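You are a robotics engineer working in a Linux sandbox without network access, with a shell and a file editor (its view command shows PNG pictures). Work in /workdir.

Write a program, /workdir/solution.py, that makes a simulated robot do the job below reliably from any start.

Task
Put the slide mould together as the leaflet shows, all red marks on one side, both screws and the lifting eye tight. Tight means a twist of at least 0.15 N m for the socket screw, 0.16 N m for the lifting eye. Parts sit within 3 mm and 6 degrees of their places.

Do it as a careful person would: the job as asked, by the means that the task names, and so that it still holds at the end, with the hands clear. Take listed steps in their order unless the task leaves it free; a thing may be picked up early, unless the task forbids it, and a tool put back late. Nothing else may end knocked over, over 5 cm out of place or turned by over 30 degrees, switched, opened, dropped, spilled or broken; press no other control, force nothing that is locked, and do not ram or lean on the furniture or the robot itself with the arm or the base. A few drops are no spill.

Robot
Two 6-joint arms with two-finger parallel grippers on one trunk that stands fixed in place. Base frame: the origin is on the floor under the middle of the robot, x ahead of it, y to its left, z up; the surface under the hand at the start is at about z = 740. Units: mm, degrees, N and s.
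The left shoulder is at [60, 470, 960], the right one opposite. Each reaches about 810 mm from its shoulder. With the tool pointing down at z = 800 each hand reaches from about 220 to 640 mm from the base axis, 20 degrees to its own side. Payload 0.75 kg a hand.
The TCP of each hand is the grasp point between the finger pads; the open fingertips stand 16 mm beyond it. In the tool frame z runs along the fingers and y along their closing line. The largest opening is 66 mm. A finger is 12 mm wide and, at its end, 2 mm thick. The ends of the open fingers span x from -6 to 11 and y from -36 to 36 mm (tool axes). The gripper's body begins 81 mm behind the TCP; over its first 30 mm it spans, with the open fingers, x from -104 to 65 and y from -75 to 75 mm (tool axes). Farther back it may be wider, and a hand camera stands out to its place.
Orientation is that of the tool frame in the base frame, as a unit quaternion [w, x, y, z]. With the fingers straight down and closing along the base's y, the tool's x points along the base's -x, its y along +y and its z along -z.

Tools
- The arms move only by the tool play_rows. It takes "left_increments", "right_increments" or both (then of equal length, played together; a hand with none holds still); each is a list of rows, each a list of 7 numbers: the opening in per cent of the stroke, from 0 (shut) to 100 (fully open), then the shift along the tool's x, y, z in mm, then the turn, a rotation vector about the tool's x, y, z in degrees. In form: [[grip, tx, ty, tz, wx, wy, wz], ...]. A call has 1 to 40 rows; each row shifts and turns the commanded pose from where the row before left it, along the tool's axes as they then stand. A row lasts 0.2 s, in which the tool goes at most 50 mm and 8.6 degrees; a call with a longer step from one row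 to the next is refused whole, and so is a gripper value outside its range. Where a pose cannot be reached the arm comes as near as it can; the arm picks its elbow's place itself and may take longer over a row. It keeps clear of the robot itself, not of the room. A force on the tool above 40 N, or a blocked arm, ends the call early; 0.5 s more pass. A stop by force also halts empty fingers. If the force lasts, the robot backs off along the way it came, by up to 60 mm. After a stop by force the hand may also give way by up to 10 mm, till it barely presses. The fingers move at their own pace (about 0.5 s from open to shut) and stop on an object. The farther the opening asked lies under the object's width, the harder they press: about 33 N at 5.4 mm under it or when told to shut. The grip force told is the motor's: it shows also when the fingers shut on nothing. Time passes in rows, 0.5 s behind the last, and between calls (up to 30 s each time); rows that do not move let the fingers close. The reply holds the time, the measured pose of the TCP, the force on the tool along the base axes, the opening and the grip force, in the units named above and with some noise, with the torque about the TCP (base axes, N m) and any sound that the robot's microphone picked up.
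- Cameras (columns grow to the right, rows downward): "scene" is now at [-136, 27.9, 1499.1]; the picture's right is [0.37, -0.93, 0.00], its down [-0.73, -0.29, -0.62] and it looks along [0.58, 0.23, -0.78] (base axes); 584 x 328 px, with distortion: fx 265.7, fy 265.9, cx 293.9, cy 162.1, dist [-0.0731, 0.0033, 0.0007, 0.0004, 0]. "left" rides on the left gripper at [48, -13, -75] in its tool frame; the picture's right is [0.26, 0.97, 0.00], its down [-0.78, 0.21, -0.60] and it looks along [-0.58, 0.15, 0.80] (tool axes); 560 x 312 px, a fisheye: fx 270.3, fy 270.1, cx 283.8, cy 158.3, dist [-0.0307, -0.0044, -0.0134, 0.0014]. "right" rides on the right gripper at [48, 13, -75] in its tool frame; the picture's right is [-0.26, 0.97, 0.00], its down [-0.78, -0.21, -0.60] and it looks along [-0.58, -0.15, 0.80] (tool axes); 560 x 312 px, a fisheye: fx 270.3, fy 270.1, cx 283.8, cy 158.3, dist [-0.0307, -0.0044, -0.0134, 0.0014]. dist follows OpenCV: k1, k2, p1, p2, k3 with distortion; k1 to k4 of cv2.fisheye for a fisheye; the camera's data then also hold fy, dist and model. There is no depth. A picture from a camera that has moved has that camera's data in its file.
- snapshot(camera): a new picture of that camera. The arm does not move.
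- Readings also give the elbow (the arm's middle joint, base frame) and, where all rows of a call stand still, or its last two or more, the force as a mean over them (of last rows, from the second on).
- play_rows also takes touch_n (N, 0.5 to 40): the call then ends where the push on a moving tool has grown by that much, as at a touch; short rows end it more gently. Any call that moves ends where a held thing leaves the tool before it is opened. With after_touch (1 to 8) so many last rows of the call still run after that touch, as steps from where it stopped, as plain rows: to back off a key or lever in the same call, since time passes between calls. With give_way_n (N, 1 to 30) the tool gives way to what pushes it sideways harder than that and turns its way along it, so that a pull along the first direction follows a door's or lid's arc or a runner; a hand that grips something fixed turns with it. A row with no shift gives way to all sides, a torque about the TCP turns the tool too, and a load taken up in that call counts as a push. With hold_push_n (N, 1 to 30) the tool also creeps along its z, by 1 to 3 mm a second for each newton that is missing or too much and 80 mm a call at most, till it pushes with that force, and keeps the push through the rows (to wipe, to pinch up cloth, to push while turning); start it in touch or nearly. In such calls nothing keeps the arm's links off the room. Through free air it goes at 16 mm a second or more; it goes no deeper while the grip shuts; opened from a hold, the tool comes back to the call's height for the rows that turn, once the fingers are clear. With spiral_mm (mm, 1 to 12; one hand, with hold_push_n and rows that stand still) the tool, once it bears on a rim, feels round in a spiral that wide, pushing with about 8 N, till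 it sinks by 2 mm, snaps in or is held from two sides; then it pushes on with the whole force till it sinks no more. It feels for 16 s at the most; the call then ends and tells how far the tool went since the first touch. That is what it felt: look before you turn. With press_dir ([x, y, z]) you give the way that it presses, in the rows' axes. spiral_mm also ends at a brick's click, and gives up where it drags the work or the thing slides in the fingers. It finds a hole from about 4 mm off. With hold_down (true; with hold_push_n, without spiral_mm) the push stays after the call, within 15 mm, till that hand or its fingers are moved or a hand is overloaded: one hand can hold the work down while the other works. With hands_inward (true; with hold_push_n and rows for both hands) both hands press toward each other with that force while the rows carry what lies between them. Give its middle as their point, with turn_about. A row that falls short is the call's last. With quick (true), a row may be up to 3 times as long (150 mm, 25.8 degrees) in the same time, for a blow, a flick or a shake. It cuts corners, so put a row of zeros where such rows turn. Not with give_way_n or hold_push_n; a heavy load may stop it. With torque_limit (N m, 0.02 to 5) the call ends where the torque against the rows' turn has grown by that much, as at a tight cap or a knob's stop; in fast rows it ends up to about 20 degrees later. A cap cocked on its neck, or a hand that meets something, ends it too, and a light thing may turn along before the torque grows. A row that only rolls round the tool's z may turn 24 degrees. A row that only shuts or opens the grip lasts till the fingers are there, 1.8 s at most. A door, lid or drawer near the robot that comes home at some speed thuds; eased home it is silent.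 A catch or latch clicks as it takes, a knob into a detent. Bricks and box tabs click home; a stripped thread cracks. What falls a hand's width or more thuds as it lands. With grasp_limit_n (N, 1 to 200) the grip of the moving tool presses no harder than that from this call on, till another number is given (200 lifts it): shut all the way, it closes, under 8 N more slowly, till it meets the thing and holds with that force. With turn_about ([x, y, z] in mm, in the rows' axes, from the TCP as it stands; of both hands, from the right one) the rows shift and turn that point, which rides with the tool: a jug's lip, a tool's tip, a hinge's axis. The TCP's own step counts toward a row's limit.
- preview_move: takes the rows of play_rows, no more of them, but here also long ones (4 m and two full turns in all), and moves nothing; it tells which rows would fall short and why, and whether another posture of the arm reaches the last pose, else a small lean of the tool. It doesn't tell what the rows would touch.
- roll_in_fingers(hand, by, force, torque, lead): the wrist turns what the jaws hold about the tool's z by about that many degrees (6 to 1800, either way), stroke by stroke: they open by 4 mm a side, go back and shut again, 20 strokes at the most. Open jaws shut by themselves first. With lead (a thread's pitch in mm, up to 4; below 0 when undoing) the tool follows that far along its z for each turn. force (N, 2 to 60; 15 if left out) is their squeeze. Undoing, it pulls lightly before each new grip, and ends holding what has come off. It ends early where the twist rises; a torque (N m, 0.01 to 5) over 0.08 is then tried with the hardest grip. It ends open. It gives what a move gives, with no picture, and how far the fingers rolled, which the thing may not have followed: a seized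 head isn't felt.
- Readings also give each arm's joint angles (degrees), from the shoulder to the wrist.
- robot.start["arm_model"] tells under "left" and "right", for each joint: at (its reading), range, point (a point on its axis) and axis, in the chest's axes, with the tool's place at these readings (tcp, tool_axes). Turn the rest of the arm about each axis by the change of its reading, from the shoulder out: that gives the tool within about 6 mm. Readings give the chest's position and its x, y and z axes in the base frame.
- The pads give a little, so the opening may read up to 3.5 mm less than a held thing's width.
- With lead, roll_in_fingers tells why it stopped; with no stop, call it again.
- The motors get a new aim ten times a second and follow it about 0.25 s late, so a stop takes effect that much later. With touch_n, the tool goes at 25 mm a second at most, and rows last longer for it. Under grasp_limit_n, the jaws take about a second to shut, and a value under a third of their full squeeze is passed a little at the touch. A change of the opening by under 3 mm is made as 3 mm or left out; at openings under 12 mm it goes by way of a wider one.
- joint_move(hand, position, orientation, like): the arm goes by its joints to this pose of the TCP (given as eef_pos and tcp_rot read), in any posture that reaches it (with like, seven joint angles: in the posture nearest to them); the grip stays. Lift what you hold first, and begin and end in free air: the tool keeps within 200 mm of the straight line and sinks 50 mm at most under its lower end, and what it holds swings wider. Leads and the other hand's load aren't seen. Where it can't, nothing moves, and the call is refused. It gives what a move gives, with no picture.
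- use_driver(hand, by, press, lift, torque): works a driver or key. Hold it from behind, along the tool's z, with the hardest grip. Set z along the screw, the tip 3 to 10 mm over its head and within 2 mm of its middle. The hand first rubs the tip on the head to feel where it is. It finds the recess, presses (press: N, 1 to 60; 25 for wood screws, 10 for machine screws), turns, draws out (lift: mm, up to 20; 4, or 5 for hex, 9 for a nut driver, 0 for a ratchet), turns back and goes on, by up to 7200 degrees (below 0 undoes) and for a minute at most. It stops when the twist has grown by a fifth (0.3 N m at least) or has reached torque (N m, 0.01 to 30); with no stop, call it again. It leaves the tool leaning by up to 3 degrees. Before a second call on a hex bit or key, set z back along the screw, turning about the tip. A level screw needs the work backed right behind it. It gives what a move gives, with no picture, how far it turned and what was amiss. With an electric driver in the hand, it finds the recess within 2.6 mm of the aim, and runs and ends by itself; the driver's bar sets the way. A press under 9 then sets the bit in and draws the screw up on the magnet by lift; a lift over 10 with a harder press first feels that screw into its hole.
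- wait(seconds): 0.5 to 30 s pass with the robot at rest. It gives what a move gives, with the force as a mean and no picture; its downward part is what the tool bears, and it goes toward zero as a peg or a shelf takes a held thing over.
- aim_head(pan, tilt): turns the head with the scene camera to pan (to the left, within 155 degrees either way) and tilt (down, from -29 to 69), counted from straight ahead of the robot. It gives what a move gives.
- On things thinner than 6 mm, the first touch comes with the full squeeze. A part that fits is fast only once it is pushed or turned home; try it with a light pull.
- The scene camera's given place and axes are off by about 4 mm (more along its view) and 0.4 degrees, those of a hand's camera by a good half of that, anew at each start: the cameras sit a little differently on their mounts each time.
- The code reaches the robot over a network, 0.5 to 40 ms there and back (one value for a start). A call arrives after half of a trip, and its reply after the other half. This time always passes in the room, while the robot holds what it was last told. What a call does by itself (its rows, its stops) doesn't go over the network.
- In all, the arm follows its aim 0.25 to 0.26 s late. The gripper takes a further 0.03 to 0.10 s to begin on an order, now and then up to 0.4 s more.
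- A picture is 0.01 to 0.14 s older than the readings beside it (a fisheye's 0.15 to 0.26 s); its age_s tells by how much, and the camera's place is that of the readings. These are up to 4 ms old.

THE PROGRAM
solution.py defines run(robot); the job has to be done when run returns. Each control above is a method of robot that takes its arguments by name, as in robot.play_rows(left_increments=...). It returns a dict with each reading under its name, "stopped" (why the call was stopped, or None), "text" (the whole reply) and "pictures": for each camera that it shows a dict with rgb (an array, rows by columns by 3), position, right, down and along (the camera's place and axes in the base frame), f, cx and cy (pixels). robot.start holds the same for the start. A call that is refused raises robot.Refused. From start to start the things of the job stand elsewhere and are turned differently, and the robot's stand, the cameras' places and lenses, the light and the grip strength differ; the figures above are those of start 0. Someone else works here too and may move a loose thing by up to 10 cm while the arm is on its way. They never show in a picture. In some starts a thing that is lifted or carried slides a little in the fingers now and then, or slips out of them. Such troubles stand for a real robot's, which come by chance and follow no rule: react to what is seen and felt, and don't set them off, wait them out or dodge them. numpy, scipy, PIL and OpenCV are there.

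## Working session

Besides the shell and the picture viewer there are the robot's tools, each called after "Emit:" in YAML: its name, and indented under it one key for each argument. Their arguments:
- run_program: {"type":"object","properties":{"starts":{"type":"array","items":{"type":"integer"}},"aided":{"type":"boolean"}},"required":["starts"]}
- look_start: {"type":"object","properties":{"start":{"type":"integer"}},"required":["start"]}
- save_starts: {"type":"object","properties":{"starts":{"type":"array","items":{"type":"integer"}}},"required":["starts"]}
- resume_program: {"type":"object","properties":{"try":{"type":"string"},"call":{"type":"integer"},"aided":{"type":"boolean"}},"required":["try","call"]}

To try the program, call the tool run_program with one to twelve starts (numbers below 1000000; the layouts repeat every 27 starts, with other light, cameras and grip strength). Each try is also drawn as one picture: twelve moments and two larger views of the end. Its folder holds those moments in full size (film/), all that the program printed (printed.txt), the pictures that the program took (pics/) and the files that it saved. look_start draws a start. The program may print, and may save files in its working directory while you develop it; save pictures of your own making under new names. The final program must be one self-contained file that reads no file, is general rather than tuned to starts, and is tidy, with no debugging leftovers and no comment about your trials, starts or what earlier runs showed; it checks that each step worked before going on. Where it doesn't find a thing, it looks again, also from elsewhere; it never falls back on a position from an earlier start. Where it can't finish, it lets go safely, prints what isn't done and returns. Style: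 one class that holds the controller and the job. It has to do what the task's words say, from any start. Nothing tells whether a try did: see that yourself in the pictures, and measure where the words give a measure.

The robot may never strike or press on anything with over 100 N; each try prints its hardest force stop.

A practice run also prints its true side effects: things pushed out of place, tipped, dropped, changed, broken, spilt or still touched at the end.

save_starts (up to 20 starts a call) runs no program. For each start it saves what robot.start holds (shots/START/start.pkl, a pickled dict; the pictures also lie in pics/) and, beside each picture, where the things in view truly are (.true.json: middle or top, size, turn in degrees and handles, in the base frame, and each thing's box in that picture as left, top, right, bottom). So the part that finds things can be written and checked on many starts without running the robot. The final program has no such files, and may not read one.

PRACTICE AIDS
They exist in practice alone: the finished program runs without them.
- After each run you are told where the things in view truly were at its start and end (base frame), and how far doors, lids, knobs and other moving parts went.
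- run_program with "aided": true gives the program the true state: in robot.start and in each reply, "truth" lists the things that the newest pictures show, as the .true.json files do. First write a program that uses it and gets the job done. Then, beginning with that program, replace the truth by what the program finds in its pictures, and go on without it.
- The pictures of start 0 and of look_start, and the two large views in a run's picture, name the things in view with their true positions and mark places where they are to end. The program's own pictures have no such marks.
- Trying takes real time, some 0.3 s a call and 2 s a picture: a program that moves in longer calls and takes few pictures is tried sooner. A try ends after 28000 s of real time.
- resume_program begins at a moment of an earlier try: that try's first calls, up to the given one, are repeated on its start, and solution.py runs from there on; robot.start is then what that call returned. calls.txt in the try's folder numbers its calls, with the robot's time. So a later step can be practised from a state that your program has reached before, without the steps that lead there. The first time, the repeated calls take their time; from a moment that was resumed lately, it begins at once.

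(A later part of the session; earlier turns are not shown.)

```bash
cd /workdir; cat src/c_vision.py src/d_arm.py
```

```text
# ---------------------------------------------------------------- pictures

def slopes_of(image):
    return [cv2.Sobel(image, cv2.CV_32F, 1 - axis, axis, scale=0.125) for axis in (0, 1)]


def new_view(data):
    """A picture with its camera. screens are things, in the camera's frame, that hide what lies behind them."""
    rgb = np.asarray(data['rgb']).astype(np.float32) + 8
    axes = Rotation.from_matrix(np.array([data['right'], data['down'], data['along']], float).T).as_matrix()
    logs = np.log(cv2.GaussianBlur(rgb, (0, 0), 0.6))
    warmth, redness, level = logs[..., 0] - logs[..., 2], logs[..., 0] - logs[..., 1], logs.mean(2)
    wood = (warmth > 0.35) & (warmth < 0.85) & (redness < 0.4)
    usual = [np.median(layer[wood]) if wood.mean() > 0.02 else other
             for layer, other in ((warmth, 0.6), (redness, 0.22), (level, np.median(level)))]
    grey, red = ramp(warmth, usual[0] - 0.2, usual[0] - 0.4), ramp(redness, usual[1] + 0.1, usual[1] + 0.22)
    light = ramp(level, usual[2] - 0.3, usual[2] - 0.05)
    yellow = ramp(warmth - usual[0] - 2 * (redness - usual[1]), 0.18, 0.38)
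    dark = np.maximum(grey * (1 - light), ramp(level, usual[2] - 0.22, usual[2] - 0.42) * (1 - red))
    return Record(data=data, pose=frame(data['position'], axes), fisheye=data['model'] == 'fisheye', screens=[],
                  size=level.shape, maps=None,
                  slopes=slopes_of(cv2.GaussianBlur(np.sqrt(rgb) * 12, (0, 0), 0.7)),
                  tint_slopes=slopes_of(np.dstack([warmth * 120] * 3)),
                  colours={'grey': grey, 'light': grey * light, 'dark': dark, 'red': red,
                           'yellow': yellow, 'any': np.max([grey, dark, red, yellow], 0)})


def new_body(shape, pose):
    return Record(shape=shape, pose=pose)


def project(view, points):
    """Pixels of points in the camera's frame."""
    data, k = view.data, view.data['dist']
    x, y, z = points[..., 0], points[..., 1], points[..., 2]
    if view.fisheye:
        radius = np.hypot(x, y) + 1e-9
        angle = np.arctan2(radius, z)
        t = np.minimum(angle, 1.2) ** 2
        scale = angle * (1 + t * (k[0] + t * (k[1] + t * (k[2] + t * k[3])))) / radius
        u, v = x * scale, y * scale
    else:
        x, y = x / np.maximum(z, 1), y / np.maximum(z, 1)
        t = np.minimum(x * x + y * y, 3)
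        scale = 1 + t * (k[0] + t * (k[1] + t * k[4]))
        u = x * scale + 2 * k[2] * x * y + k[3] * (t + 2 * x * x)
        v = y * scale + 2 * k[3] * x * y + k[2] * (t + 2 * y * y)
    return np.stack([u * data['f'] + data['cx'], v * data['fy'] + data['cy']], -1)


def in_picture(view, pixels, border=3):
    u, v = pixels[..., 0], pixels[..., 1]
    good = (u > border) & (u < view.size[1] - 1 - border) & (v > border) & (v < view.size[0] - 1 - border)
    if view.fisheye:
        good &= np.hypot(u - view.data['cx'], v - view.data['cy']) < 0.95 * view.data['f']
    return good


def screens_in(view):
    return [new_body(screen.shape, view.pose @ screen.pose) for screen in view.screens]


def uncovered(view, bodies):
    """A picture that is 1 where none of the bodies or screens shows, and 0 elsewhere."""
    mask = np.zeros(view.size, np.uint8)
    for body in list(bodies) + screens_in(view):
        local = inverse(view.pose) @ body.pose
        for solid in body.shape.solids:
            points = carry(local, solid.points)
            if (points[:, 2] > 0).any():
                pixels = project(view, points[points[:, 2] > 0]).round().astype(np.int32)
                cv2.fillConvexPoly(mask, cv2.convexHull(pixels), 1)
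    return (1 - cv2.dilate(mask, np.ones((5, 5)))).astype(np.float32)


def sample(view, image, points):
    """An image's values at a grid of points in the base frame; 0 outside the picture."""
    pixels = project(view, carry(inverse(view.pose), points)).astype(np.float32)
    return cv2.remap(image, pixels[..., 0], pixels[..., 1], cv2.INTER_LINEAR) * in_picture(view, pixels, 1)


def grid(xs, ys, z):
    return np.stack([*np.meshgrid(xs, ys, indexing='ij'), np.full((len(xs), len(ys)), float(z))], -1)


def spot(view, marks, area, yaws, pitch, known, count=4, allowed=lambda places: True, floor=TABLE):
    """The upright frames at the height floor, within area (x0, x1, y0, y1), where a pattern of colours fits best.

    marks are groups of a colour, a weight and points; known bodies count for nothing. allowed tells which places
    come into question. Gives pairs of a score and a frame."""
    pad = int(max(np.hypot(*points[:, :2].T).max() for _, _, points in marks) / pitch) + 1
    xs, ys = (low + pitch * np.arange(-pad, int((high - low) / pitch) + 1 + pad) for low, high in (area[:2], area[2:]))
    rows, columns = len(xs) - 2 * pad, len(ys) - 2 * pad
    clear, layers, found = uncovered(view, known), {}, []
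    possible = allowed(grid(xs[pad:-pad], ys[pad:-pad], floor))
    for yaw in yaws:
        score = np.zeros((rows, columns), np.float32)
        for colour, weight, points in marks:
            cells = np.round(carry(flat(0, 0, 0, yaw), points) / (pitch, pitch, 1.5 * pitch)).astype(int) + (pad, pad, 0)
            total = np.zeros_like(score)
            for i, j, level in cells:
                if (colour, level) not in layers:
                    layers[colour, level] = sample(view, view.colours[colour] * clear, grid(xs, ys, floor + 1.5 * pitch * level))
                total += layers[colour, level][i:i + rows, j:j + columns]
            score += total * (weight / len(cells))
        peaks = np.flatnonzero((score >= cv2.dilate(score, np.ones((7, 7)))) & possible)
        for index in peaks[np.argsort(-score.flat[peaks])[:count]]:
            found.append((float(score.flat[index]), xs[pad + index // columns], ys[pad + index % columns], yaw))
    best = []
    for score, x, y, yaw in sorted(found, reverse=True):
        pose = flat(x, y, floor, yaw)
        if len(best) < count and all(np.linalg.norm(pose[:3, 3] - other[:3, 3]) > 12
                                     or angle_between(pose[:3, 0], other[:3, 0]) > 35 for _, other in best):
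            best.append((score, pose))
    return best


def visible(view, body, bodies):
    """The edges of a body that the picture shows."""
    edges = facing(body.shape, carry(inverse(body.pose), view.pose[:3, 3]))
    edges = edges[in_picture(view, project(view, carry(inverse(view.pose) @ body.pose, edges[:, :3])))]
    points = carry(body.pose, edges[:, :3])
    good = np.ones(len(edges), bool)
    for others, margin in ((bodies, 0), (screens_in(view), 0.9)):
        for other in others:
            back = inverse(other.pose)
            eye, there = carry(back, view.pose[:3, 3]), carry(back, points)
            there = there + 0.8 * unit(eye - there)
            for solid in other.shape.solids:
                good &= ~blocked(eye, there, solid.planes, -0.35 if other is body else margin)
    return edges[good]


def trace(view, pose, edges):
    """Camera-frame points, pixels and unit normals in the picture of a body's edges."""
    local = inverse(view.pose) @ pose
    points = carry(local, edges[:, :3])
    pixels = project(view, points)
    along = unit(project(view, points + 0.1 * edges[:, 3:6] @ local[:3, :3].T) - pixels)
    return points, pixels, np.c_[-along[:, 1], along[:, 0]]


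def match(slopes, pixels, normals, shades, width):
    """Offset along each normal, and strength (0 to 1), of the best edge within about width pixels."""
    reach = int(np.ceil(2 * width + 1.5))
    steps = np.arange(-reach, reach + 0.1, 0.5)
    line = (pixels[:, None] + steps[:, None] * normals[:, None]).astype(np.float32)
    gx, gy = (cv2.remap(s, line[..., 0], line[..., 1], cv2.INTER_CUBIC) for s in slopes)
    nx, ny = normals[:, 0, None, None], normals[:, 1, None, None]
    across, along = gx * nx + gy * ny, gy * nx - gx * ny
    power = np.sqrt((across ** 2).mean(2))
    strength = np.clip(power - 0.8 * np.sqrt((along ** 2).mean(2)) - 0.8, 0, None)
    strength = strength / (strength + 2.5) * (across.sum(2) * shades[:, None] >= 0)
    left, middle, right = power[:, :-2], power[:, 1:-1], power[:, 2:]
    peak = (middle > left) & (middle >= right)
    offsets = steps[1:-1] + 0.25 * (right - left) / np.maximum(2 * middle - left - right, 1e-6) * peak
    strength = strength[:, 1:-1] * peak
    best = (strength * np.exp(-0.5 * (offsets / width) ** 2)).argmax(1)
    rows = np.arange(len(best))
    return offsets[rows, best], strength[rows, best]


def fit(view, bodies, origin, spread, doubt, others=(), tinted=False):
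    """Moves bodies, as one, till their edges agree with the picture; they may be off by about doubt (mm).

    spread (mm, degrees) bounds the move along the axes of origin, a frame that goes with them. Gives where
    origin then is, the share of edges found (in all, and for each body) and how firmly they hold it there."""
    spread = np.array(spread, float)
    free = spread > 0
    distance = np.mean([np.linalg.norm(body.pose[:3, 3] - view.pose[:3, 3]) for body in bodies])
    first = np.clip(doubt * view.data['f'] / distance, 1.2, 16)
    widths = np.r_[np.geomspace(first, 0.8, int(4 + 2.5 * np.log(first))), 0.8]
    places = [inverse(origin) @ body.pose for body in bodies]
    total = np.zeros(6)
    for index, width in enumerate(widths):
        now = [new_body(body.shape, origin @ place) for body, place in zip(bodies, places)]
        if index % 4 == 0:
            edges = [visible(view, body, now + list(others)) for body in now]
        firmness, pull, scores = np.zeros((6, 6)), np.zeros(6), []
        for body, place, rows in zip(now, places, edges):
            if not len(rows):
                scores.append(0.0)
                continue
            points, pixels, normals = trace(view, body.pose, rows)
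            offsets, strength = match(view.tint_slopes if tinted else view.slopes, pixels, normals, rows[:, 6], width)
            near = max(0.8, 0.45 * view.data['f'] / distance)
            scores.append(float(np.mean(np.minimum(1, 2 * strength) * np.exp(-0.5 * (offsets / near) ** 2))))
            weights = strength / (1 + (offsets / (0.7 * width)) ** 2) ** 2 / (0.8 * width + 0.2) ** 2
            gain = np.stack([((project(view, points + 0.05 * axis) - pixels) * normals).sum(1) / 0.05
                             for axis in np.eye(3)], 1) @ view.pose[:3, :3].T @ origin[:3, :3]
            slope = np.c_[gain, np.radians(np.cross(carry(place, rows[:, :3]), gain))] * free
            firmness += slope.T @ (slope * weights[:, None])
            pull += slope.T @ (weights * offsets)
        prior = np.diag(1 / np.where(free, spread, 1) ** 2)
        step = np.linalg.solve(firmness + prior, pull - prior @ total) * free
        total += step
        origin = moved(origin, step)
    seen = [len(rows) for rows in edges]
    return Record(pose=origin, score=np.dot(scores, seen) / max(10, sum(seen)), scores=scores, seen=seen,
                  firmness=firmness)


def marks_of(shape, colour, rest):
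    """Points within a resting shape, which should show its colour, and beside it, which should show the table.

    The sides of a part take on the table's colour, so only the top counts of a low one."""
    def within(cloud):
        local = carry(inverse(rest), cloud)
        return np.any([(local @ s.planes[:, :3].T + s.planes[:, 3]).max(1) < 0 for s in shape.solids], 0)

    points = carry(rest, np.vstack([solid.points for solid in shape.solids]))
    size = np.ptp(points, axis=0)
    cloud = np.random.default_rng(0).uniform(points.min(0) - (10, 10, 0), points.max(0) + (10, 10, 0), (20000, 3))
    inside = within(cloud)
    gap = cKDTree(cloud[inside, :2]).query(cloud[:, :2])[0]
    count = int(np.clip(np.linalg.norm(size), 40, 90))
    if size.max() < 100 and size[2] < 30:
        colour = colour if colour in ('yellow', 'red') else 'grey'
        depth = cKDTree(cloud[gap > 0.7, :2]).query(cloud[:, :2])[0]
        top = cloud[inside & (depth > 2) & ~within(cloud + 2 * Z)][:count]
        return [(colour, 1.0, top), (colour, -1.0, lifted(cloud[(gap > 1.5) & (gap < 6), :2][:count], 0.75 * top[:, 2].mean()))]
    depth = cKDTree(cloud[~inside]).query(cloud)[0]
    sure = depth > min(5, 0.55 * depth.max())
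    if size[0] > 100:
        sure &= ~within(cloud + 4 * Z)
    return [(colour, 1.0, cloud[sure][:count]), ('any', -1.0, cloud[(gap > 6) & (gap < 14)][:count])]

# ---------------------------------------------------------------- arms

DOWN = np.diag([-1.0, 1.0, -1.0])
UPPER_ARM, FOREARM, HAND = np.array([59.5, 0, 300]), 300.0, 199.75
LOWEST = np.array([-175, -104, 2, -174, 6, -174.0])
HIGHEST = np.array([175, 75, 178, 174, 125, 174.0])
STEEPEST = 69.6
LIFTABLE = 12.6
STROKE = 66.0
LAG = np.array([[0, 0, -0.15, 0], [0.15, 0.15, -0.4, -0.09], [0.1, 0.05, -0.3, -0.05],
                [0, 0, -0.3, 0], [0, 0, -0.32, 0], [0, 0, -0.3, 0]])


def new_arm(name, side):
    """told is the arm as its readings have it. root and zeros say where it truly stands and points.

    lag weighs the terms of lag_terms for each joint, and lag_doubt is the covariance of those weights."""
    root = frame((60, 470 * side, 960))
    return Record(name=name, sign=-side, told=Record(root=root, sign=-side, zeros=np.zeros(6)), root=root,
                  zeros=np.zeros(6), park=frame((250, 600 * side, 1050), DOWN), aim=None, opening=STROKE, mounts=[], mount=None,
                  lag=LAG.copy(), lag_doubt=np.tile(np.diag([0.3, 0.05, 0.15, 0.03]) ** 2, (6, 1, 1)),
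                  part=None, route=None, grasp=None, hold=None, gripped=None, load=None, parked=False, view=None, opening_read=STROKE)


def spread_over(poses, points):
    """Points of a frame at each of many poses."""
    return np.asarray(points) @ np.swapaxes(poses[..., :3, :3], -1, -2) + poses[..., None, :3, 3]


def joint_axes(arm):
    return Z * arm.sign, Y, Y, Z * arm.sign, Y, Z * arm.sign


def links(arm, joints):
    """Frames at the shoulder's two joints, the elbow, the wrist's three joints and the TCP."""
    frames = [arm.root]
    for angle, axis, link in zip(joints, joint_axes(arm), (0 * Z, 0 * Z, UPPER_ARM, FOREARM * Z, 0 * Z, 0 * Z)):
        frames.append(frames[-1] @ frame(link, turn(axis * angle)))
    return frames[1:] + [frames[-1] @ frame(HAND * Z)]


def pose_at(arm, joints):
    return links(arm, joints)[-1]


def reach_at(arm, height):
    """How far out from the shoulder the wrist can get, at a height over it."""
    elbow = turn(Y * (STEEPEST + arm.zeros[1])) @ UPPER_ARM
    bent = elbow[0] + np.sqrt(np.clip(FOREARM ** 2 - (height - elbow[2]) ** 2, 0, None))
    stretched = np.sqrt(np.clip((np.linalg.norm(UPPER_ARM) + FOREARM) ** 2 - height ** 2, 0, None))
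    return np.where(height < 2 * elbow[2], bent, stretched)


def solve(arm, poses):
    """Joint angles for poses of the TCP, and how many mm of reach each leaves to spare (below 0: out of reach)."""
    local = inverse(arm.root) @ poses
    wrist = local[..., :3, 3] - HAND * local[..., :3, 2]
    upper, span = np.linalg.norm(UPPER_ARM), np.linalg.norm(wrist, axis=-1)
    bend = np.arccos(np.clip((span ** 2 - upper ** 2 - FOREARM ** 2) / (2 * upper * FOREARM), -1, 1))
    kink = np.arctan2(UPPER_ARM[0], UPPER_ARM[2])
    pitch = np.arccos(wrist[..., 2] / span) - np.arctan2(FOREARM * np.sin(bend), upper + FOREARM * np.cos(bend)) + bend
    swing = np.arctan2(wrist[..., 1], wrist[..., 0])
    side = np.stack([-np.sin(swing), np.cos(swing), 0 * swing], -1)
    ahead = np.stack([np.cos(swing) * np.sin(pitch), np.sin(swing) * np.sin(pitch), np.cos(pitch)], -1)
    rest = np.stack([np.cross(side, ahead), side, ahead], -2) @ local[..., :3, :3]
    joints = np.degrees(np.stack([arm.sign * swing, pitch - bend - kink, bend + kink,
                                  arm.sign * np.arctan2(rest[..., 1, 2], rest[..., 0, 2]),
                                  np.arccos(np.clip(rest[..., 2, 2], -1, 1)),
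                                  arm.sign * np.arctan2(rest[..., 2, 1], -rest[..., 2, 0])], -1))
    allowed = ((joints - arm.zeros > LOWEST) & (joints - arm.zeros < HIGHEST)).all(-1) & (span > 170)
    return joints, np.where(allowed, reach_at(arm, wrist[..., 2]) - np.hypot(wrist[..., 0], wrist[..., 1]), -1)


def within_reach(arm, pose, spare=12):
    """The pose, drawn toward the shoulder as far as that is needed to reach it."""
    wrist = carry(pose, -HAND * Z) - arm.root[:3, 3]
    return shifted(pose, -unit(wrist * (1, 1, 0)) * max(0, np.hypot(*wrist[:2]) - reach_at(arm, wrist[2]) + spare))


def lag_terms(arm, joints, way):
    """What each joint's lag behind its command grows with: gravity's torque on it, and the way it is going."""
    frames = links(arm, joints)
    masses = [(2, (frames[1] + frames[2])[:3, 3] / 2, 0.8), (3, (frames[2] + frames[3])[:3, 3] / 2, 0.7),
              (6, carry(frames[5], 70 * Z), 1.1)]
    if arm.load:
        masses.append((6, carry(frames[6], arm.load.place), arm.load.mass))
    torque = np.array([sum(-0.00981 * mass * np.cross(link[:3, :3] @ axis, place - link[:3, 3])[2]
                           for last, place, mass in masses if index < last)
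                       for index, (link, axis) in enumerate(zip(frames, joint_axes(arm)))])
    return np.c_[np.ones(6), torque, way, way * np.abs(torque)]


def strain(arm, tools, load):
    """Gravity's torque on the shoulder (N m) at each of many poses. Above LIFTABLE it can hold and sink, but not lift."""
    pitch = np.radians(solve(arm, tools)[0][..., 1])
    hand, wrist, weight = np.moveaxis(spread_over(inverse(arm.root) @ tools, [(70 - HAND) * Z, -HAND * Z, load.place]), -2, 0)
    outward = unit(wrist * (1, 1, 0))
    elbow = UPPER_ARM[0] * np.cos(pitch) + UPPER_ARM[2] * np.sin(pitch)
    return 0.00981 * (0.75 * elbow + ((0.35 * wrist + 1.1 * hand + load.mass * weight) * outward).sum(-1))


def spare_shoulder(arm, here, path):
    """Joint angles along the same way of the TCP, with the tool tilted wherever the shoulder would have to lift too much."""
    eased = [here]
    for joints in path:
        frames = links(arm, joints)
        if joints[1] < eased[-1][1] and strain(arm, frames[-1], arm.load) > LIFTABLE:
            tools = np.array([frame(frames[-1][:3, 3], turn(frames[1][:3, 1] * angle) @ frames[-1][:3, :3])
                              for angle in np.arange(0, 20, 0.25)])
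            options, spare = solve(arm, tools)
            enough = (options[:, 1] >= eased[-1][1]) | (np.r_[spare[1:], 0] < 3)
            joints = options[enough.argmax()]
        eased.append(joints)
    return np.array(eased[1:])


def learn_lag(arm, joints, run, lag):
    """Updates the weights of the joints that have just gone some way (run), from the lag that they show."""
    terms = lag_terms(arm, joints, np.sign(run))
    errors = lag - (terms * arm.lag).sum(1)
    arm.lag_doubt[:, 0, 0] += 0.08 ** 2
    for joint in np.flatnonzero(np.abs(run) > 0.8):
        doubt = arm.lag_doubt[joint]
        gain = doubt @ terms[joint] / (terms[joint] @ doubt @ terms[joint] + 0.2 ** 2)
        arm.lag[joint] += gain * np.clip(errors[joint], -1.5, 1.5)
        doubt -= np.outer(gain, terms[joint] @ doubt)


def joint_path(arm, poses):
    joints, spare = solve(arm, np.array([within_reach(arm, pose, 2) for pose in poses]))
    if (spare < 0).any():
        raise RuntimeError(f'the {arm.name} arm cannot reach there')
    return joints


def straight(arm, start, end, step):
    """Poses along a straight line, about step (mm) apart."""
    gap = step_between(start, end)
    count = int(max(np.linalg.norm(gap[:3]) / step, np.linalg.norm(gap[3:]) / 8)) + 1
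    return [between(start, end, (index + 1) / count) for index in range(count)]


def aimed(arm, tool, opening):
    """The hand's latest picture as if taken from a pose of the tool, with the fingers and their load in the way."""
    view = Record(**vars(arm.view))
    view.pose = tool @ arm.mount
    view.screens = [new_body(finger_shape(opening), inverse(arm.mount))]
    if arm.part:
        view.screens.append(new_body(arm.part.shape, inverse(arm.mount) @ arm.hold))
    return view


def viewpoints(arm, point, distance, tilts, rolls, lowest=0):
    """Poses of the tool from which the hand's camera looks at a point."""
    target = carry(arm.mount, distance * unit(Z - 0.2 * Y))
    tools = []
    for roll in rolls:
        for tilt in tilts:
            axes = turn(Z * heading(point - arm.root[:3, 3])) @ turn(-Y * tilt) @ DOWN @ turn(Z * roll)
            tool = frame(point - axes @ target, axes)
            tools.append(raised(tool, max(0, lowest - tool[2, 3])))
    return tools


def new_sighting(arm, joints, view, thing, found):
    """A thing's pose as a hand's camera saw it, with the weights that its misfit gets in the thing's own frame."""
    lever = np.cross(np.eye(3), found.pose[:3, :3] @ thing.kind.middle)
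    gain = np.block([[found.pose[:3, :3], np.radians(lever.T @ found.pose[:3, :3])], [np.zeros((3, 3)), found.pose[:3, :3]]])
    doubt = np.linalg.inv(gain.T @ found.firmness @ gain + 1e-3 * np.eye(6)) + np.diag([0.4] * 3 + [0.1] * 3) ** 2
    return Record(arm=arm, joints=joints, name=thing.name, pose=inverse(view.pose) @ found.pose,
                  weight=np.linalg.cholesky(np.linalg.inv(doubt)).T)


def calibrate(arms, sightings, guesses):
    """Finds each arm's joint zeros and root from sightings of things that lie flat on the table.

    guesses says roughly where those things lie. Gives where they do lie, and each sighting's misfit."""
    names = sorted({sighting.name for sighting in sightings})
    spread = np.r_[np.tile([3] * 6 + [8, 8, 2, 0.4, 0.4], len(arms)), np.tile([10, 10, 2], len(names))]

    def apply(values):
        for arm, own in zip(arms, values[:11 * len(arms)].reshape(-1, 11)):
            arm.zeros, arm.root = own[:6], moved(arm.told.root, np.r_[own[6:], 0])
        return {name: moved(guesses[name], [x, y, 0, 0, 0, yaw])
                for name, (x, y, yaw) in zip(names, values[11 * len(arms):].reshape(-1, 3))}

    def misfits(values):
        places = apply(values)
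        seen = [pose_at(s.arm, s.joints + s.arm.zeros) @ s.arm.mount @ s.pose for s in sightings]
        return np.concatenate([s.weight @ step_between(pose, places[s.name]) for s, pose in zip(sightings, seen)]
                              + [values / spread])

    values = least_squares(misfits, np.zeros(len(spread)), x_scale=spread, max_nfev=5).x
    result = least_squares(misfits, values, x_scale=spread, loss='soft_l1', max_nfev=10)
    return apply(result.x), np.sqrt((result.fun[:-len(spread)].reshape(-1, 6) ** 2).mean(1))
```

```bash
cd /workdir; sed -n 1,260p src/e_plan.py
```

```text
# ---------------------------------------------------------------- parts and how to hold them

PAD = 3.5
TIPS = np.array([(-1.4, 0, 16), (8.7, 0, 16)])
HOVER = 72.0
HOP_COST = 10.0


def finger_points(opening):
    """Points on the outside of both fingers, in the tool frame."""
    blade = [(x, opening / 2 + y, 16 - up) for up in (0, 3, 7, 13, 22, 36, 58)
             for x in np.linspace(-1.4 - 0.35 * up, 8.7 + 0.19 * up, 3 + up // 12) for y in (0, 1 + 0.42 * up)]
    knuckle = [(x, opening / 2 + 25, z) for x, z in ((28, -50), (0, -60), (-33, -70))]
    return np.vstack([np.array(blade + knuckle) * (1, side, 1) for side in (1, -1)])


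def body_points():
    """Points on the gripper's body, camera and wrist, in the tool frame."""
    face = grid(np.linspace(-104, 65, 9), np.linspace(-75, 75, 8), -81).reshape(-1, 3)
    rim = face[(np.abs(face[:, 1]) == 75) | (face[:, 0] == -104) | (face[:, 0] == 65)][::2]
    camera = [(x, y, z) for x, z in ((45, -70), (70, -105), (75, -130)) for y in (-35, 0, 35)]
    return np.vstack([face, rim - 30 * Z, camera] + [lifted(circle(0, 0, 50, 8), z) for z in (-160, -220)])


def new_grasp(point, azimuth, lean, width, floor=None, play=14, cost=0.0, depth=4.0, pad=PAD):
    """A pose of the tool in a part's frame: the pads meet at point, or with their tips at the height floor.

    The tool leans about its closing line. play is how much wider than the part the jaws open.
    held is the tool's pose once the part hangs in the fingers."""
    axes = turn(Z * azimuth) @ turn(-Y * lean) @ DOWN
    pose = frame(np.array(point, float) - axes @ (pad, 0, 16 - depth), axes)
    if floor is not None:
        pose = raised(pose, floor - carry(pose, TIPS)[:, 2].min())
    opening = min(STROKE, width + play)
    return Record(pose=pose, held=pose, width=width, opening=opening, cost=cost, floor=floor,
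                  short=max(0, -(floor or 0)), middle=np.array([pad, 0, 16 - depth]),
                  fingers=np.vstack([finger_points(opening), finger_points(width)[::3]]),
                  snug=finger_points(width + 4))


def upright_grasps(point, width, floor, scale, most, azimuths=(0,), cost=0.0, leans=None, **options):
    """Grasps from above with leans up to most; the risk of a lean grows with its square over scale."""
    return [new_grasp((*point, 0), azimuth, lean, width, floor, cost=cost + (lean / scale) ** 2, **options)
            for azimuth in azimuths for lean in leans or range(-most, most + 1, 6)]


def lying_grasps(height, width, azimuths=(0,), leans=(-130, -110, -90, -70, -50, 50, 70, 90, 110, 130), cost=30.0,
                 **options):
    """Grasps across a part that lies on its side."""
    return [new_grasp((0, 0, height), azimuth, lean, width, cost=cost, **options)
            for azimuth in azimuths for lean in leans]


def off_centre(grasps, aside, cost):
    """The same grasps with the jaws set aside along their closing line, so that they draw the part to them as they shut."""
    return [Record(**{**vars(grasp), 'pose': grasp.pose @ frame(aside * Y), 'cost': grasp.cost + cost}) for grasp in grasps]


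def wall_grasps(side):
    """Grasps on a long wall of the cavity plate, whose weight will wedge it askew between the fingers.

    The best are set askew from the start; the others keep the hand farther in over the plate."""
    wall = frame((3.5, 43.7 * side, 13))
    askew = shifted(wall, 1.5 * side * Y) @ frame(axes=turn(Z * 6 * side) @ turn(-X * 7 * side)) @ inverse(wall)
    droop = wall @ frame(axes=turn(-X * 2 * side)) @ inverse(wall)
    grasps = []
    for grasp, wide in zip(*(upright_grasps(wall[:2, 3], 34.5, 1, 5, 18, (0, 180), play=play) for play in (14, 32))):
        pose = askew @ grasp.pose
        grasp.pose = raised(pose, 0.6 - carry(pose, grasp.fingers)[:, 2].min())
        grasp.held = wide.held = droop @ grasp.pose
        grasp.cost += 2 * (pose[0, 0] < 0)
        grasps += [grasp] + off_centre([wide], -12 * side * np.sign(pose[1, 1]), 6 + 2 * (pose[0, 0] < 0))
    return grasps


def on_side(height, angle, middle):
    """The pose on the table of a part that lies on its side."""
    return frame((0, 0, height), turn(X * angle)) @ frame((0, 0, -middle))


def make_kinds():
    """Each kind of part: its colour, mass, grasps and the ways in which it can rest on the table."""
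    kinds = {}

    def add(name, colour, grasps=(), rests=(np.eye(4),), round_=False, mass=0.0):
        shape = SHAPES[name]
        points = np.vstack([solid.points for solid in shape.solids])
        kinds[name] = Record(name=name, shape=shape, colour=colour, grasps=grasps, rests=rests, round=round_,
                             mass=mass, marks=[marks_of(shape, colour, rest) for rest in rests],
                             points=points, middle=(points.min(0) + points.max(0)) / 2, large=np.ptp(points[:, 0]) > 100,
                             rim=np.vstack([points, shape.edges[::4, :3]]), crown=Z * points[:, 2].max(), deck=0, sure=0.5, plain=0.3)

    both, upright = (0, 180), np.eye(4)
    add('base', 'grey')
    add('rack', 'any')
    across = upright_grasps((-5, 0), 52, 2, 9, 30, both)
    add('insert', 'light', across + off_centre(across, 4.5, 6) + off_centre(across, -4.5, 6)
        + upright_grasps((-65.4, 0), 19.2, 1.5, 14, 30, (90, 270), 12, play=10), mass=0.15)
    add('core', 'yellow', upright_grasps((0, 0), 42, 3, 9, 24, both, play=17)
        + upright_grasps((0, 0), 42, 1.5, 9, 0, both, leans=(-48, -42, -36, -30, 30, 36, 42, 48), play=17), mass=0.68)
    add('top plate', 'light', upright_grasps((3, 0), 56, 13.5, 8, 24, both), mass=1.08)
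    add('cavity plate', 'light', wall_grasps(1) + wall_grasps(-1), mass=1.39)
    add('pin', 'any', upright_grasps((0, 0), 12, 40, 9, 42) + lying_grasps(36, 12, depth=2),
        (upright, on_side(6, 90, 30)), True)
    add('screw', 'dark', upright_grasps((0, 0), 13, 45.5, 8, 30) + lying_grasps(49, 13, depth=2),
        (upright, on_side(5.4, 86.8, 25)), True)
    add('washer', 'grey', upright_grasps((0, 0), 16, -2.5, 8, 30) + upright_grasps((0, 0), 16, 0, 4, 24, cost=2),
        round_=True)
    for name, colour, width in (('size plug', 'yellow', 18), ('date plug', 'red', 14)):
        add(name, colour, upright_grasps((0, 0), width, 6.2, 7, 24, cost=1) + upright_grasps((0, 0), width, 2, 9, 30)
            + lying_grasps(7, width, depth=2), (upright, on_side(width / 2, 90, 5)), True)
    add('bush', 'dark', upright_grasps((0, 0), 24, 14, 10, 60) + lying_grasps(19, 24),
        (upright, on_side(12, 90, 15), on_side(12.75, 180, 12.75)), True)
    fallen = on_side(8, 101, 26)
    add('eye', 'grey', upright_grasps((0, 0), 7.6, 37, 12, 30, both, play=22)
        + lying_grasps(33, 36, (270,), range(51, 152, 10), 0, depth=5)
        + lying_grasps(33, 36, (90,), range(-151, -50, 10), 0, depth=5), (fallen,))
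    for angle in range(-15, 200, 15):
        tube = carry(fallen, (13.2 * np.cos(np.radians(angle)), 0, 33 + 13.2 * np.sin(np.radians(angle))))
        for grasp in upright_grasps(tube[:2], 9.4, max(0.5, tube[2] - 5), 14, 0, (90 - angle, 270 - angle), 3,
                                    (-24, -12, 0, 12, 24, 34, 41, 45, 49), play=11):
            grasp.pose = inverse(fallen) @ grasp.pose
            kinds['eye'].grasps.append(grasp)

    kinds['rack'].deck = 22
    for name, height in (('base', 25), ('cavity plate', 26), ('top plate', 12)):
        kinds[name].deck = height
        kinds[name].marks[0].append(('red', 0.3, lifted(np.linspace((-76, -54), (-44, -54), 8), height)))
    kinds['base'].marks[0].append(('light', -0.3, kinds['base'].marks[0][0][2][:20]))
    kinds['cavity plate'].marks[0].append(('grey', -0.4, lifted(np.linspace((-50, 0), (50, 0), 10), 20)))
    kinds['cavity plate'].crown = np.array([0, 44, 26])
    kinds['core'].crown[0] = DOME[0]
    kinds['core'].plain = 0.15
    kinds['eye'].sure = 0.4
    ring, hole, rim = (carry(fallen, np.insert(circle(0, 33, radius, 16), 1, 0, 1)) for radius in (14, 5, 24))
    stem = carry(fallen, [(0, 0, 2), (0, 0, 5), (0, 0, 8), (-7, 0, 13), (7, 0, 13)])
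    beside = np.vstack([rim[:11], rim[14:], carry(fallen, [(-11, 0, 2), (11, 0, 2), (0, 0, -6)])])
    kinds['eye'].marks = [[('grey', 0.65, ring), ('grey', 0.35, stem), ('grey', -0.2, hole), ('grey', -0.4, beside),
                           ('grey', -0.6, lifted(circle(0, 0, 37), 4))]]
    kinds['washer'].marks[0][0] = ('grey', 1.0, lifted(circle(0, 0, 6.1), 1.6))
    kinds['washer'].marks[0].append(('grey', -0.3, lifted(circle(0, 0, 1.5, 5), 0)))
    kinds['rack'].marks = [[('dark', 0.2, np.array([(25, 0, 22), (75, 0, 22)]))]]
    return kinds


def new_seat(x, y, z, entry, short=0.0, spins=False, tight=False, thread=0.0):
    """A part's place on the base. It first meets the rim entry above that place, and is let go short above it.

    spins: it may face any way. tight: the jaws have little room. thread: how far it is screwed in from there."""
    return Record(place=frame((x, y, z)), entry=entry, short=short, spins=spins, tight=tight, thread=thread)


KINDS = make_kinds()
BODY_POINTS = body_points()
RACKED = ([('pin', (x, 50, 4)) for x in (-75, -25, 25, 75)] + [('screw', (x, 0, 4)) for x in (-75, -25)]
          + [('washer', (x, -52, 30)) for x in (-75, -25)] + [('size plug', (25, -50, 22)), ('date plug', (75, -50, 22))])
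STEPS = ([('insert', new_seat(0, 0, 25, 8)), ('size plug', new_seat(-49, 0, 25, 9, 4, True)),
          ('date plug', new_seat(18, 0, 25, 9, 4, True))]
         + [('pin', new_seat(x, y, 5, 20, 0, True)) for x, y in PIN_HOLES]
         + [('cavity plate', new_seat(0, 0, 25, 43, 6)), ('core', new_seat(0, 0, 42, 6.5, tight=True)),
            ('top plate', new_seat(0, 0, 51, 17)), ('eye', new_seat(*EYE_HOLE, 57.5, 5.5, 0, True, thread=5.5)),
            ('bush', new_seat(*BUSH_HOLE, 52, 11, 0, True))]
         + [('washer', new_seat(x, y, 63, 0, 0, True)) for x, y in SCREW_HOLES]
         + [('screw', new_seat(x, y, 24, 40.6, 0, True, thread=4.4)) for x, y in SCREW_HOLES])
EYE_STAND = new_seat(*BUSH_HOLE, 52, 11, 0, True)

# ---------------------------------------------------------------- room

CELL = 2.0
MAP_X, MAP_Y = np.arange(0, 900, CELL), np.arange(-700, 850, CELL)
TRUNK_FRONT, TRUNK_TOP = 152.0, 872.0
TRUNK_GUARD = np.array([(x, side * y, -63) for x, y in ((75, 0), (45, 72), (0, 95), (-40, 78), (-45, 0)) for side in (1, -1)])
SWEEP = [np.array([x, y, TABLE]) for y in (-250, -50, 150, 350, 520) for x in (310, 530)]


def disc(diameter):
    cells = 2 * int(round(diameter / CELL / 2)) + 1
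    return cv2.getStructuringElement(cv2.MORPH_ELLIPSE, (cells, cells))


def cells_of(points):
    return (np.clip(np.round((points[..., 0] - MAP_X[0]) / CELL), 0, len(MAP_X) - 1).astype(int),
            np.clip(np.round((points[..., 1] - MAP_Y[0]) / CELL), 0, len(MAP_Y) - 1).astype(int))


def outline_of(points):
    return cv2.convexHull(np.c_[cells_of(points)[::-1]].astype(np.int32))


def table_map(view, known):
    """What the scene picture shows besides the table and known bodies: wide areas, and all of it."""
    strange = sample(view, view.colours['any'] * uncovered(view, known), grid(MAP_X, MAP_Y, TABLE + 4)) > 0.5
    strange = strange.astype(np.uint8)
    for body in known:
        cv2.fillConvexPoly(strange, outline_of(carry(body.pose, body.kind.points)), 0)
    wide = cv2.morphologyEx(cv2.morphologyEx(strange, cv2.MORPH_CLOSE, disc(8)), cv2.MORPH_OPEN, disc(56))
    return wide > 0, strange > 0


def back_wall(wide):
    """Heights over the table of the leaflets, which lean back from where the bare table ends."""
    behind = wide & (np.cumsum(~wide & (MAP_X > TRUNK_FRONT)[:, None], 0) * CELL > 200)
    behind = cv2.morphologyEx(np.maximum.accumulate(behind, 0).astype(np.uint8), cv2.MORPH_OPEN, np.ones((1, 61)))
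    return np.minimum(270, np.cumsum(behind, 0) * CELL * 1.5 + 10 * behind)


def heights_of(bodies, wall):
    """A height map of the leaflets and some bodies."""
    tops = (TABLE + wall).astype(np.float32)
    for body in bodies:
        for solid in body.shape.solids:
            points = carry(body.pose, solid.points)
            layer = np.zeros_like(tops)
            cv2.fillConvexPoly(layer, outline_of(points), points[:, 2].max())
            np.maximum(tops, layer, out=tops)
    return tops


def new_room(bodies, wall, clutter):
    """Height maps of all that stands about, grown a little (near), more (wide) and much (far).

    free tells how far each place is from anything, known or not."""
    tops = heights_of(bodies, wall)
    taken = (tops > TABLE + 0.5) | (cv2.dilate(clutter.astype(np.uint8), np.ones((31, 31))) > 0)
    return Record(near=cv2.dilate(tops, disc(4)), wide=cv2.dilate(tops, disc(12)), far=cv2.dilate(tops, np.ones((21, 21))),
                  free=cv2.distanceTransform((~taken).astype(np.uint8), cv2.DIST_L2, 3) * CELL)


def headroom(tops, poses, points):
    """For each pose, how high the lowest of the points is over a height map."""
    there = spread_over(poses, points)
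    return (there[..., 2] - tops[cells_of(there)]).min(-1)


def trunk_gap(poses, points=TRUNK_GUARD):
    """For each pose, how far the points keep from the robot's trunk."""
    there = spread_over(poses, points)
    return np.maximum(there[..., 0] - TRUNK_FRONT, there[..., 2] - TRUNK_TOP).min(-1)


def clearance(room, poses, points):
    """For each pose of the tool, how far the points are over all that stands about, and the hand from the trunk."""
    return np.minimum(headroom(room.wide, poses, points), np.minimum(trunk_gap(poses, points), trunk_gap(poses)))


def posture_costs(arm, tools):
    """How awkward each pose of the tool is for an arm; infinite where it is out of reach."""
    joints, spare = solve(arm, tools)
    cost = (4 * ramp(spare, 30, 6) + 3 * ramp(joints[..., 4], 35, 15) + 3 * ramp(np.abs(joints[..., 3]), 70, 160)
            + np.abs(joints[..., 5]) / 180 + 3 * ramp(np.abs(joints[..., 5]), 145, 165))
    good = (spare > 5) & (joints[..., 4] > 15) & (joints[..., 4] < 119) & (np.abs(joints[..., [3, 5]]) < 165).all(-1)
    return np.where(good, cost, np.inf)


def tool_costs(arm, room, tools, fingers, rise, tight=False):
    """The risk of having the tool at each of many poses, from which it must be able to rise."""
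    costs = np.where(tools[:, 2, 2] < -0.4, posture_costs(arm, tools), np.inf)
    reached = np.flatnonzero(np.isfinite(costs))
    tools = tools[reached]
    sunk = -headroom(room.near, tools, fingers) - (6 if tight else 0)
```

```bash
cd /workdir; sed -n 261,500p src/e_plan.py
```

```text
    gap = headroom(room.wide, tools, BODY_POINTS)
    bad = (spread_over(tools, fingers)[..., 2].min(-1) < TABLE - 0.6) | (sunk > 4.5) | (gap < -3)
    bad |= (solve(arm, frame(rise * Z) @ tools)[1] < 3) | (trunk_gap(tools) < -5)
    extra = (4 * np.clip(sunk - 0.6, 0, None) + 2 * (headroom(room.wide, tools, fingers) < -0.6)
             + 3 * np.clip(5 - gap, 0, None) + 2 * (headroom(room.far, tools, BODY_POINTS) < 10)
             + 8 * ramp(trunk_gap(tools), 12, -5))
    costs[reached] += np.where(bad, np.inf, extra)
    return costs


def grasp_costs(arm, room, poses, grasp, seat, putting):
    """The risk of taking or putting a part with a grasp at each of many poses, on the table or in a seat."""
    if putting and seat and seat.thread and (grasp.floor is None or grasp.floor < 30):
        return np.full(len(poses), np.inf)
    tools = poses @ (grasp.held if putting else grasp.pose)
    tools[:, 2, 3] += max(seat.short if seat else 0, grasp.short) if putting else 0
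    tight = bool(seat and seat.tight)
    return tool_costs(arm, room, tools, grasp.snug if tight else grasp.fingers, max(45, seat.entry + 25 if seat else 0), tight)


def spins_of(pose, step=15):
    return np.array([pose @ flat(0, 0, 0, angle) for angle in range(0, 360, step)])


def new_station(poses, seat=None, cost=0.0):
    """A place for a part, with all the poses that are as good as each other there."""
    return Record(poses=np.array(poses), seat=seat, cost=cost)


def table_stations(kind, room, rests, *remotenesses):
    """Free places on the table where a part can be put down on its way: the best by each measure of remoteness."""
    places = grid(np.arange(240, 560, 15), np.arange(-400, 640, 15), TABLE).reshape(-1, 3)
    free = room.free[cells_of(places)]
    narrow = np.ptp(kind.points[:, 1]) / 2
    places, free = places[free > narrow + 7], free[free > narrow + 7]
    chosen = []
    for remoteness in remotenesses:
        most = len(chosen) + 14
        for index in np.argsort(remoteness(places) - 1.5 * np.minimum(free, narrow + 40)):
            if len(chosen) < most and all(np.linalg.norm(places[index] - other) > 28 for other in chosen):
                chosen.append(places[index])
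    stations = []
    for rest in rests:
        spinning = kind.round and abs(rest[2, 2]) > 0.9
        for place in chosen:
            for yaw in [0] if spinning else range(0, 360, 15):
                pose = flat(*place, yaw) @ rest
                gap = room.free[cells_of(carry(pose, kind.rim))].min()
                if gap > 6:
                    poses = spins_of(pose, 15 if spinning else 90) if kind.round else [pose]
                    stations.append(new_station(poses, cost=4 * ramp(gap, 35, 6)))
    return stations


def distance_from(*points, least=0):
    """A measure of remoteness: how far places are from the farthest of some points, or least if that is more."""
    return lambda places: np.max([np.linalg.norm(places[:, :2] - point[:2], axis=1) for point in points], 0).clip(least)


def stations_for(kind, pose, arms, room):
    """Where a part may be put down: between the arms, or a plate near where it lies; the core by the left arm, too."""
    left, right = (arm.root[:3, 3] for arm in arms)
    if kind.name.endswith('plate'):
        return table_stations(kind, room, kind.rests, distance_from(pose[:3, 3]))
    further = [distance_from(left, right + 140 * Y), distance_from(left, least=380)] if kind.name == 'core' else []
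    return table_stations(kind, room, kind.rests[:1], distance_from(left, right, least=450), *further)


def load_of(kind, hold):
    return Record(place=carry(hold, kind.middle), mass=kind.mass)


def slides_of(room, rim):
    """The shifts over the table for which a part with this rim has room."""
    shifts = np.array([[turn(Z * angle) @ X * length for length in range(10, 160, 10)] for angle in range(0, 360, 15)])
    gaps = room.free[cells_of(shifts[:, :, None] + rim)].min(-1)
    return shifts[np.minimum.accumulate(gaps, 1) >= min(6, room.free[cells_of(rim)].min())]


def best_slide(arm, room, tool):
    """The shift over the table that best eases the lifting of the part which the tool has just gripped."""
    shifts = np.vstack([0 * Z, slides_of(room, carry(tool @ arm.hold, arm.part.kind.rim))])
    tools = np.array([shifted(tool, shift) for shift in shifts])
    costs = np.maximum(strain(arm, tools, arm.load), LIFTABLE - 0.7) + np.linalg.norm(shifts, axis=1) / 500
    costs[1:] += tool_costs(arm, room, tools[1:], arm.grasp.snug, 45) / 30
    return shifts[costs.argmin()]


def slide_relief(kind, room, station, arm):
    """About how much strain (N m) sliding a part from a station can take off an arm's shoulder."""
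    pose = station.poses[0]
    inward = unit((arm.root - pose)[:3, 3] * (1, 1, 0))
    return 0 if station.seat else 0.02 * np.max(slides_of(room, carry(pose, kind.rim)) @ inward, initial=0)


def best_routes(kind, arms, room, stations):
    """For each arm and grasp that can take a part at the first station, the first hop on its least risky way to the last."""
    options = [(arm, number, grasp) for arm in arms for number, grasp in enumerate(kind.grasps)]
    costs = np.full((len(stations), len(options)), np.inf)
    choice = np.zeros(costs.shape, int)
    groups = {}
    for index, station in enumerate(stations):
        groups.setdefault((index > 0, id(station.seat), len(station.poses)), []).append(index)
    for members in groups.values():
        poses = np.concatenate([stations[index].poses for index in members])
        for column, (arm, _, grasp) in enumerate(options):
            table = grasp_costs(arm, room, poses, grasp, stations[members[0]].seat, members[0] > 0)
            table = table.reshape(len(members), -1)
            costs[members, column], choice[members, column] = table.min(1), table.argmin(1)
    fee = np.array([HOP_COST + grasp.cost for _, _, grasp in options])
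    leaving = costs.copy()
    leaving[1:, [grasp.short > 0 for _, _, grasp in options]] = np.inf
    relief = {arm.name: slide_relief(kind, room, stations[0], arm) for arm in arms}
    for column, (arm, _, grasp) in enumerate(options if kind.mass > 0.5 else []):
        tools = np.array([station.poses[index] for station, index in zip(stations, choice[:, column])]) @ grasp.held
        torques = strain(arm, tools, load_of(kind, inverse(grasp.held)))
        torques[0] -= relief[arm.name]
        leaving[:, column] += 5 * ramp(torques, LIFTABLE - 1, LIFTABLE) + 50 * ramp(torques, LIFTABLE, LIFTABLE + 2)
    remaining = np.full(len(stations), np.inf)
    for _ in range(5):
        remaining[0], remaining[-1] = np.inf, 0
        arrivals = costs + (remaining + [station.cost for station in stations])[:, None]
        totals = leaving + fee + arrivals.min(0)
        remaining = totals.min(1)
    return [Record(arm=arm, number=number, grasp=grasp, cost=totals[0, column], seat=stations[end].seat,
                   start=stations[0].poses[choice[0, column]], end=stations[end].poses[choice[end, column]])
            for column, ((arm, number, grasp), end) in enumerate(zip(options, arrivals.argmin(0)))
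            if np.isfinite(totals[0, column])]


# ---------------------------------------------------------------- ways through the air


def bulk(arm):
    """Points, in the tool frame, on the hand and on what it holds."""
    held = [carry(arm.hold, arm.part.kind.points[::1 + len(arm.part.kind.points) // 200])] if arm.part else []
    return np.vstack([finger_points(arm.opening_read if arm.part else arm.opening)[::2], BODY_POINTS] + held)


def raised_all(poses, height):
    return frame(height * Z) @ poses


def way_to(arm, room, start, end):
    """Joint angles for a way from one pose of the tool to another: up, across and down again."""
    points = bulk(arm)
    far = np.linalg.norm((start - end)[:2, 3]) > 130
    heavy = bool(arm.load and arm.load.mass > 0.5)
    wanted = 35 if arm.part and arm.part.kind.large else 14
    best = None
    for level in (80, 110, 140, 180, 230) if far else (0, 40, 80, 110, 140, 180):
        ends = [within_reach(arm, raised(pose, max(0, TABLE + level - carry(pose, points)[:, 2].min())), 8)
                if carry(pose, points)[:, 2].min() < TABLE + level - 3 else pose for pose in (start, end)]
        joints, spare = solve(arm, np.array(ends))
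        if spare.min() < 0:
            continue
        change = joints[1] - joints[0]
        count = int(np.abs(change * (1, 1, 1, 0.7, 0.7, 0.6)).max() / (2.2 if heavy else 3.6)) + 2
        share = (0.5 - 0.5 * np.cos(np.linspace(0, np.pi, count + 1)))[1:, None]
        for lead in (0, 1, -1):
            across = joints[0] + change * (share + lead * share * (1 - share) * (1, -1, -1, 0, -1, 0))
            gaps = clearance(room, np.array(ends + [pose_at(arm, angles) for angles in across]), points)
            gap = min(gaps[2:].min() - min(wanted, gaps[:2].min() - 4), 0) - 0.01 * max(0, wanted - gaps[:2].min()) * far
            if best is None or gap > best[0]:
                best = gap, ends, across
        if best[0] == 0:
            break
    if best is None:
        raise RuntimeError(f'the {arm.name} arm cannot reach there')
    _, ends, across = best
    up = [joint_path(arm, straight(arm, start, ends[0], 18))] if ends[0] is not start else []
    down = [joint_path(arm, straight(arm, ends[1], end, 18))] if ends[1] is not end else []
    return np.vstack(up + [across] + down)


def longest_run(costs, most):
    """First and last index of the cheapest stretch of finite costs, at most so long; longer is much better."""
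    best = (np.inf, 0, 0)
    for first in range(len(costs)):
        for last in range(first + 3, min(len(costs), first + most + 1)):
            stretch = costs[first:last + 1]
            best = min(best, (stretch.max() / 2 + stretch.mean() + 90 / (last - first), first, last))
    return best


def strokes_at(arm, room, foot, eye):
    """Poses of the tool, ten degrees apart and clockwise, for a stroke on a screw or the eye that starts at foot.

    They are at the height for its last turns; fall is how much higher they are for its first.
    On a screw the closing line stays level. The eye's round bar lets the tool roll about a leaning axis."""
    radial = heading(foot - arm.root[:3, 3])
    opening, best = (48 if eye else 19), None
    for lean in range(0, 37, 6) if eye else range(-36, 37, 6):
        if eye:
            leaning = turn(Z * radial) @ turn(-Y * lean) @ DOWN
            turns = [leaning @ turn(Z * roll) for roll in range(-180, 181, 10)]
            poses = np.array([frame(foot + 41.5 * Z - axes @ (2.5, 0, 6), axes) for axes in turns])
        else:
            hold = new_grasp((0, 0, 0), 0, lean, 13, 43.3).pose
            poses = np.array([flat(*foot, radial - angle) @ hold for angle in range(-180, 181, 10)])
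        cost, first, last = longest_run(tool_costs(arm, room, poses, finger_points(opening), 20), 19 if eye else 15)
        if eye and last - first < 19:
            continue
        if np.isfinite(cost) and (best is None or cost + (lean / 9) ** 2 < best.cost):
            best = Record(arm=arm, cost=cost + (lean / 9) ** 2, poses=poses[first:last + 1], opening=opening, lean=lean,
                          width=7.6 if eye else 13, fall=4.5 if eye else 2.5)
    return best


def first_stroke(arm, room, start, foot):
    """Joint angles that turn a firmly held part clockwise about its own upright axis, as far as there is room."""
    poses = np.array([flat(*foot, -angle) @ frame(-foot) @ start for angle in range(0, 181, 10)])
    joints, spare = solve(arm, poses)
    good = (spare > 4) & (headroom(room.near, poses, BODY_POINTS) > 2) & (np.abs(joints[:, 5] - joints[0, 5]) < 200)
    return joints[:max(1, np.argmin(np.r_[good, False]))]


def way_back(arm, start, poses):
    """Joint angles that take the open fingers back along a stroke, to its first pose."""
    joints = joint_path(arm, poses)
    here = joint_path(arm, [start])[0]
    nearest = np.abs(joints[:, 5] - here[5]).argmin()
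    count = int(np.abs(joints[nearest] - here).max() / 8) + 1
    middle = carry(poses[nearest], (PAD, 0, 12))
    lead_in = [pose_at(arm, here + (joints[nearest] - here) * (index + 1) / count) for index in range(count)]
    lead_in = [shifted(pose, middle - carry(pose, (PAD, 0, 12))) for pose in lead_in[:-1]]
    return np.vstack(([joint_path(arm, lead_in)] if lead_in else []) + [joints[nearest::-1]])


def sweep_of(arm, start, end):
    """By how many degrees the tool has turned clockwise, seen from above, between two sets of joint angles."""
    headings = [heading(pose_at(arm, start + (end - start) * share)[:3, 1]) for share in np.linspace(0, 1, 6)]
    return -sum((b - a + 180) % 360 - 180 for a, b in zip(headings, headings[1:]))
```

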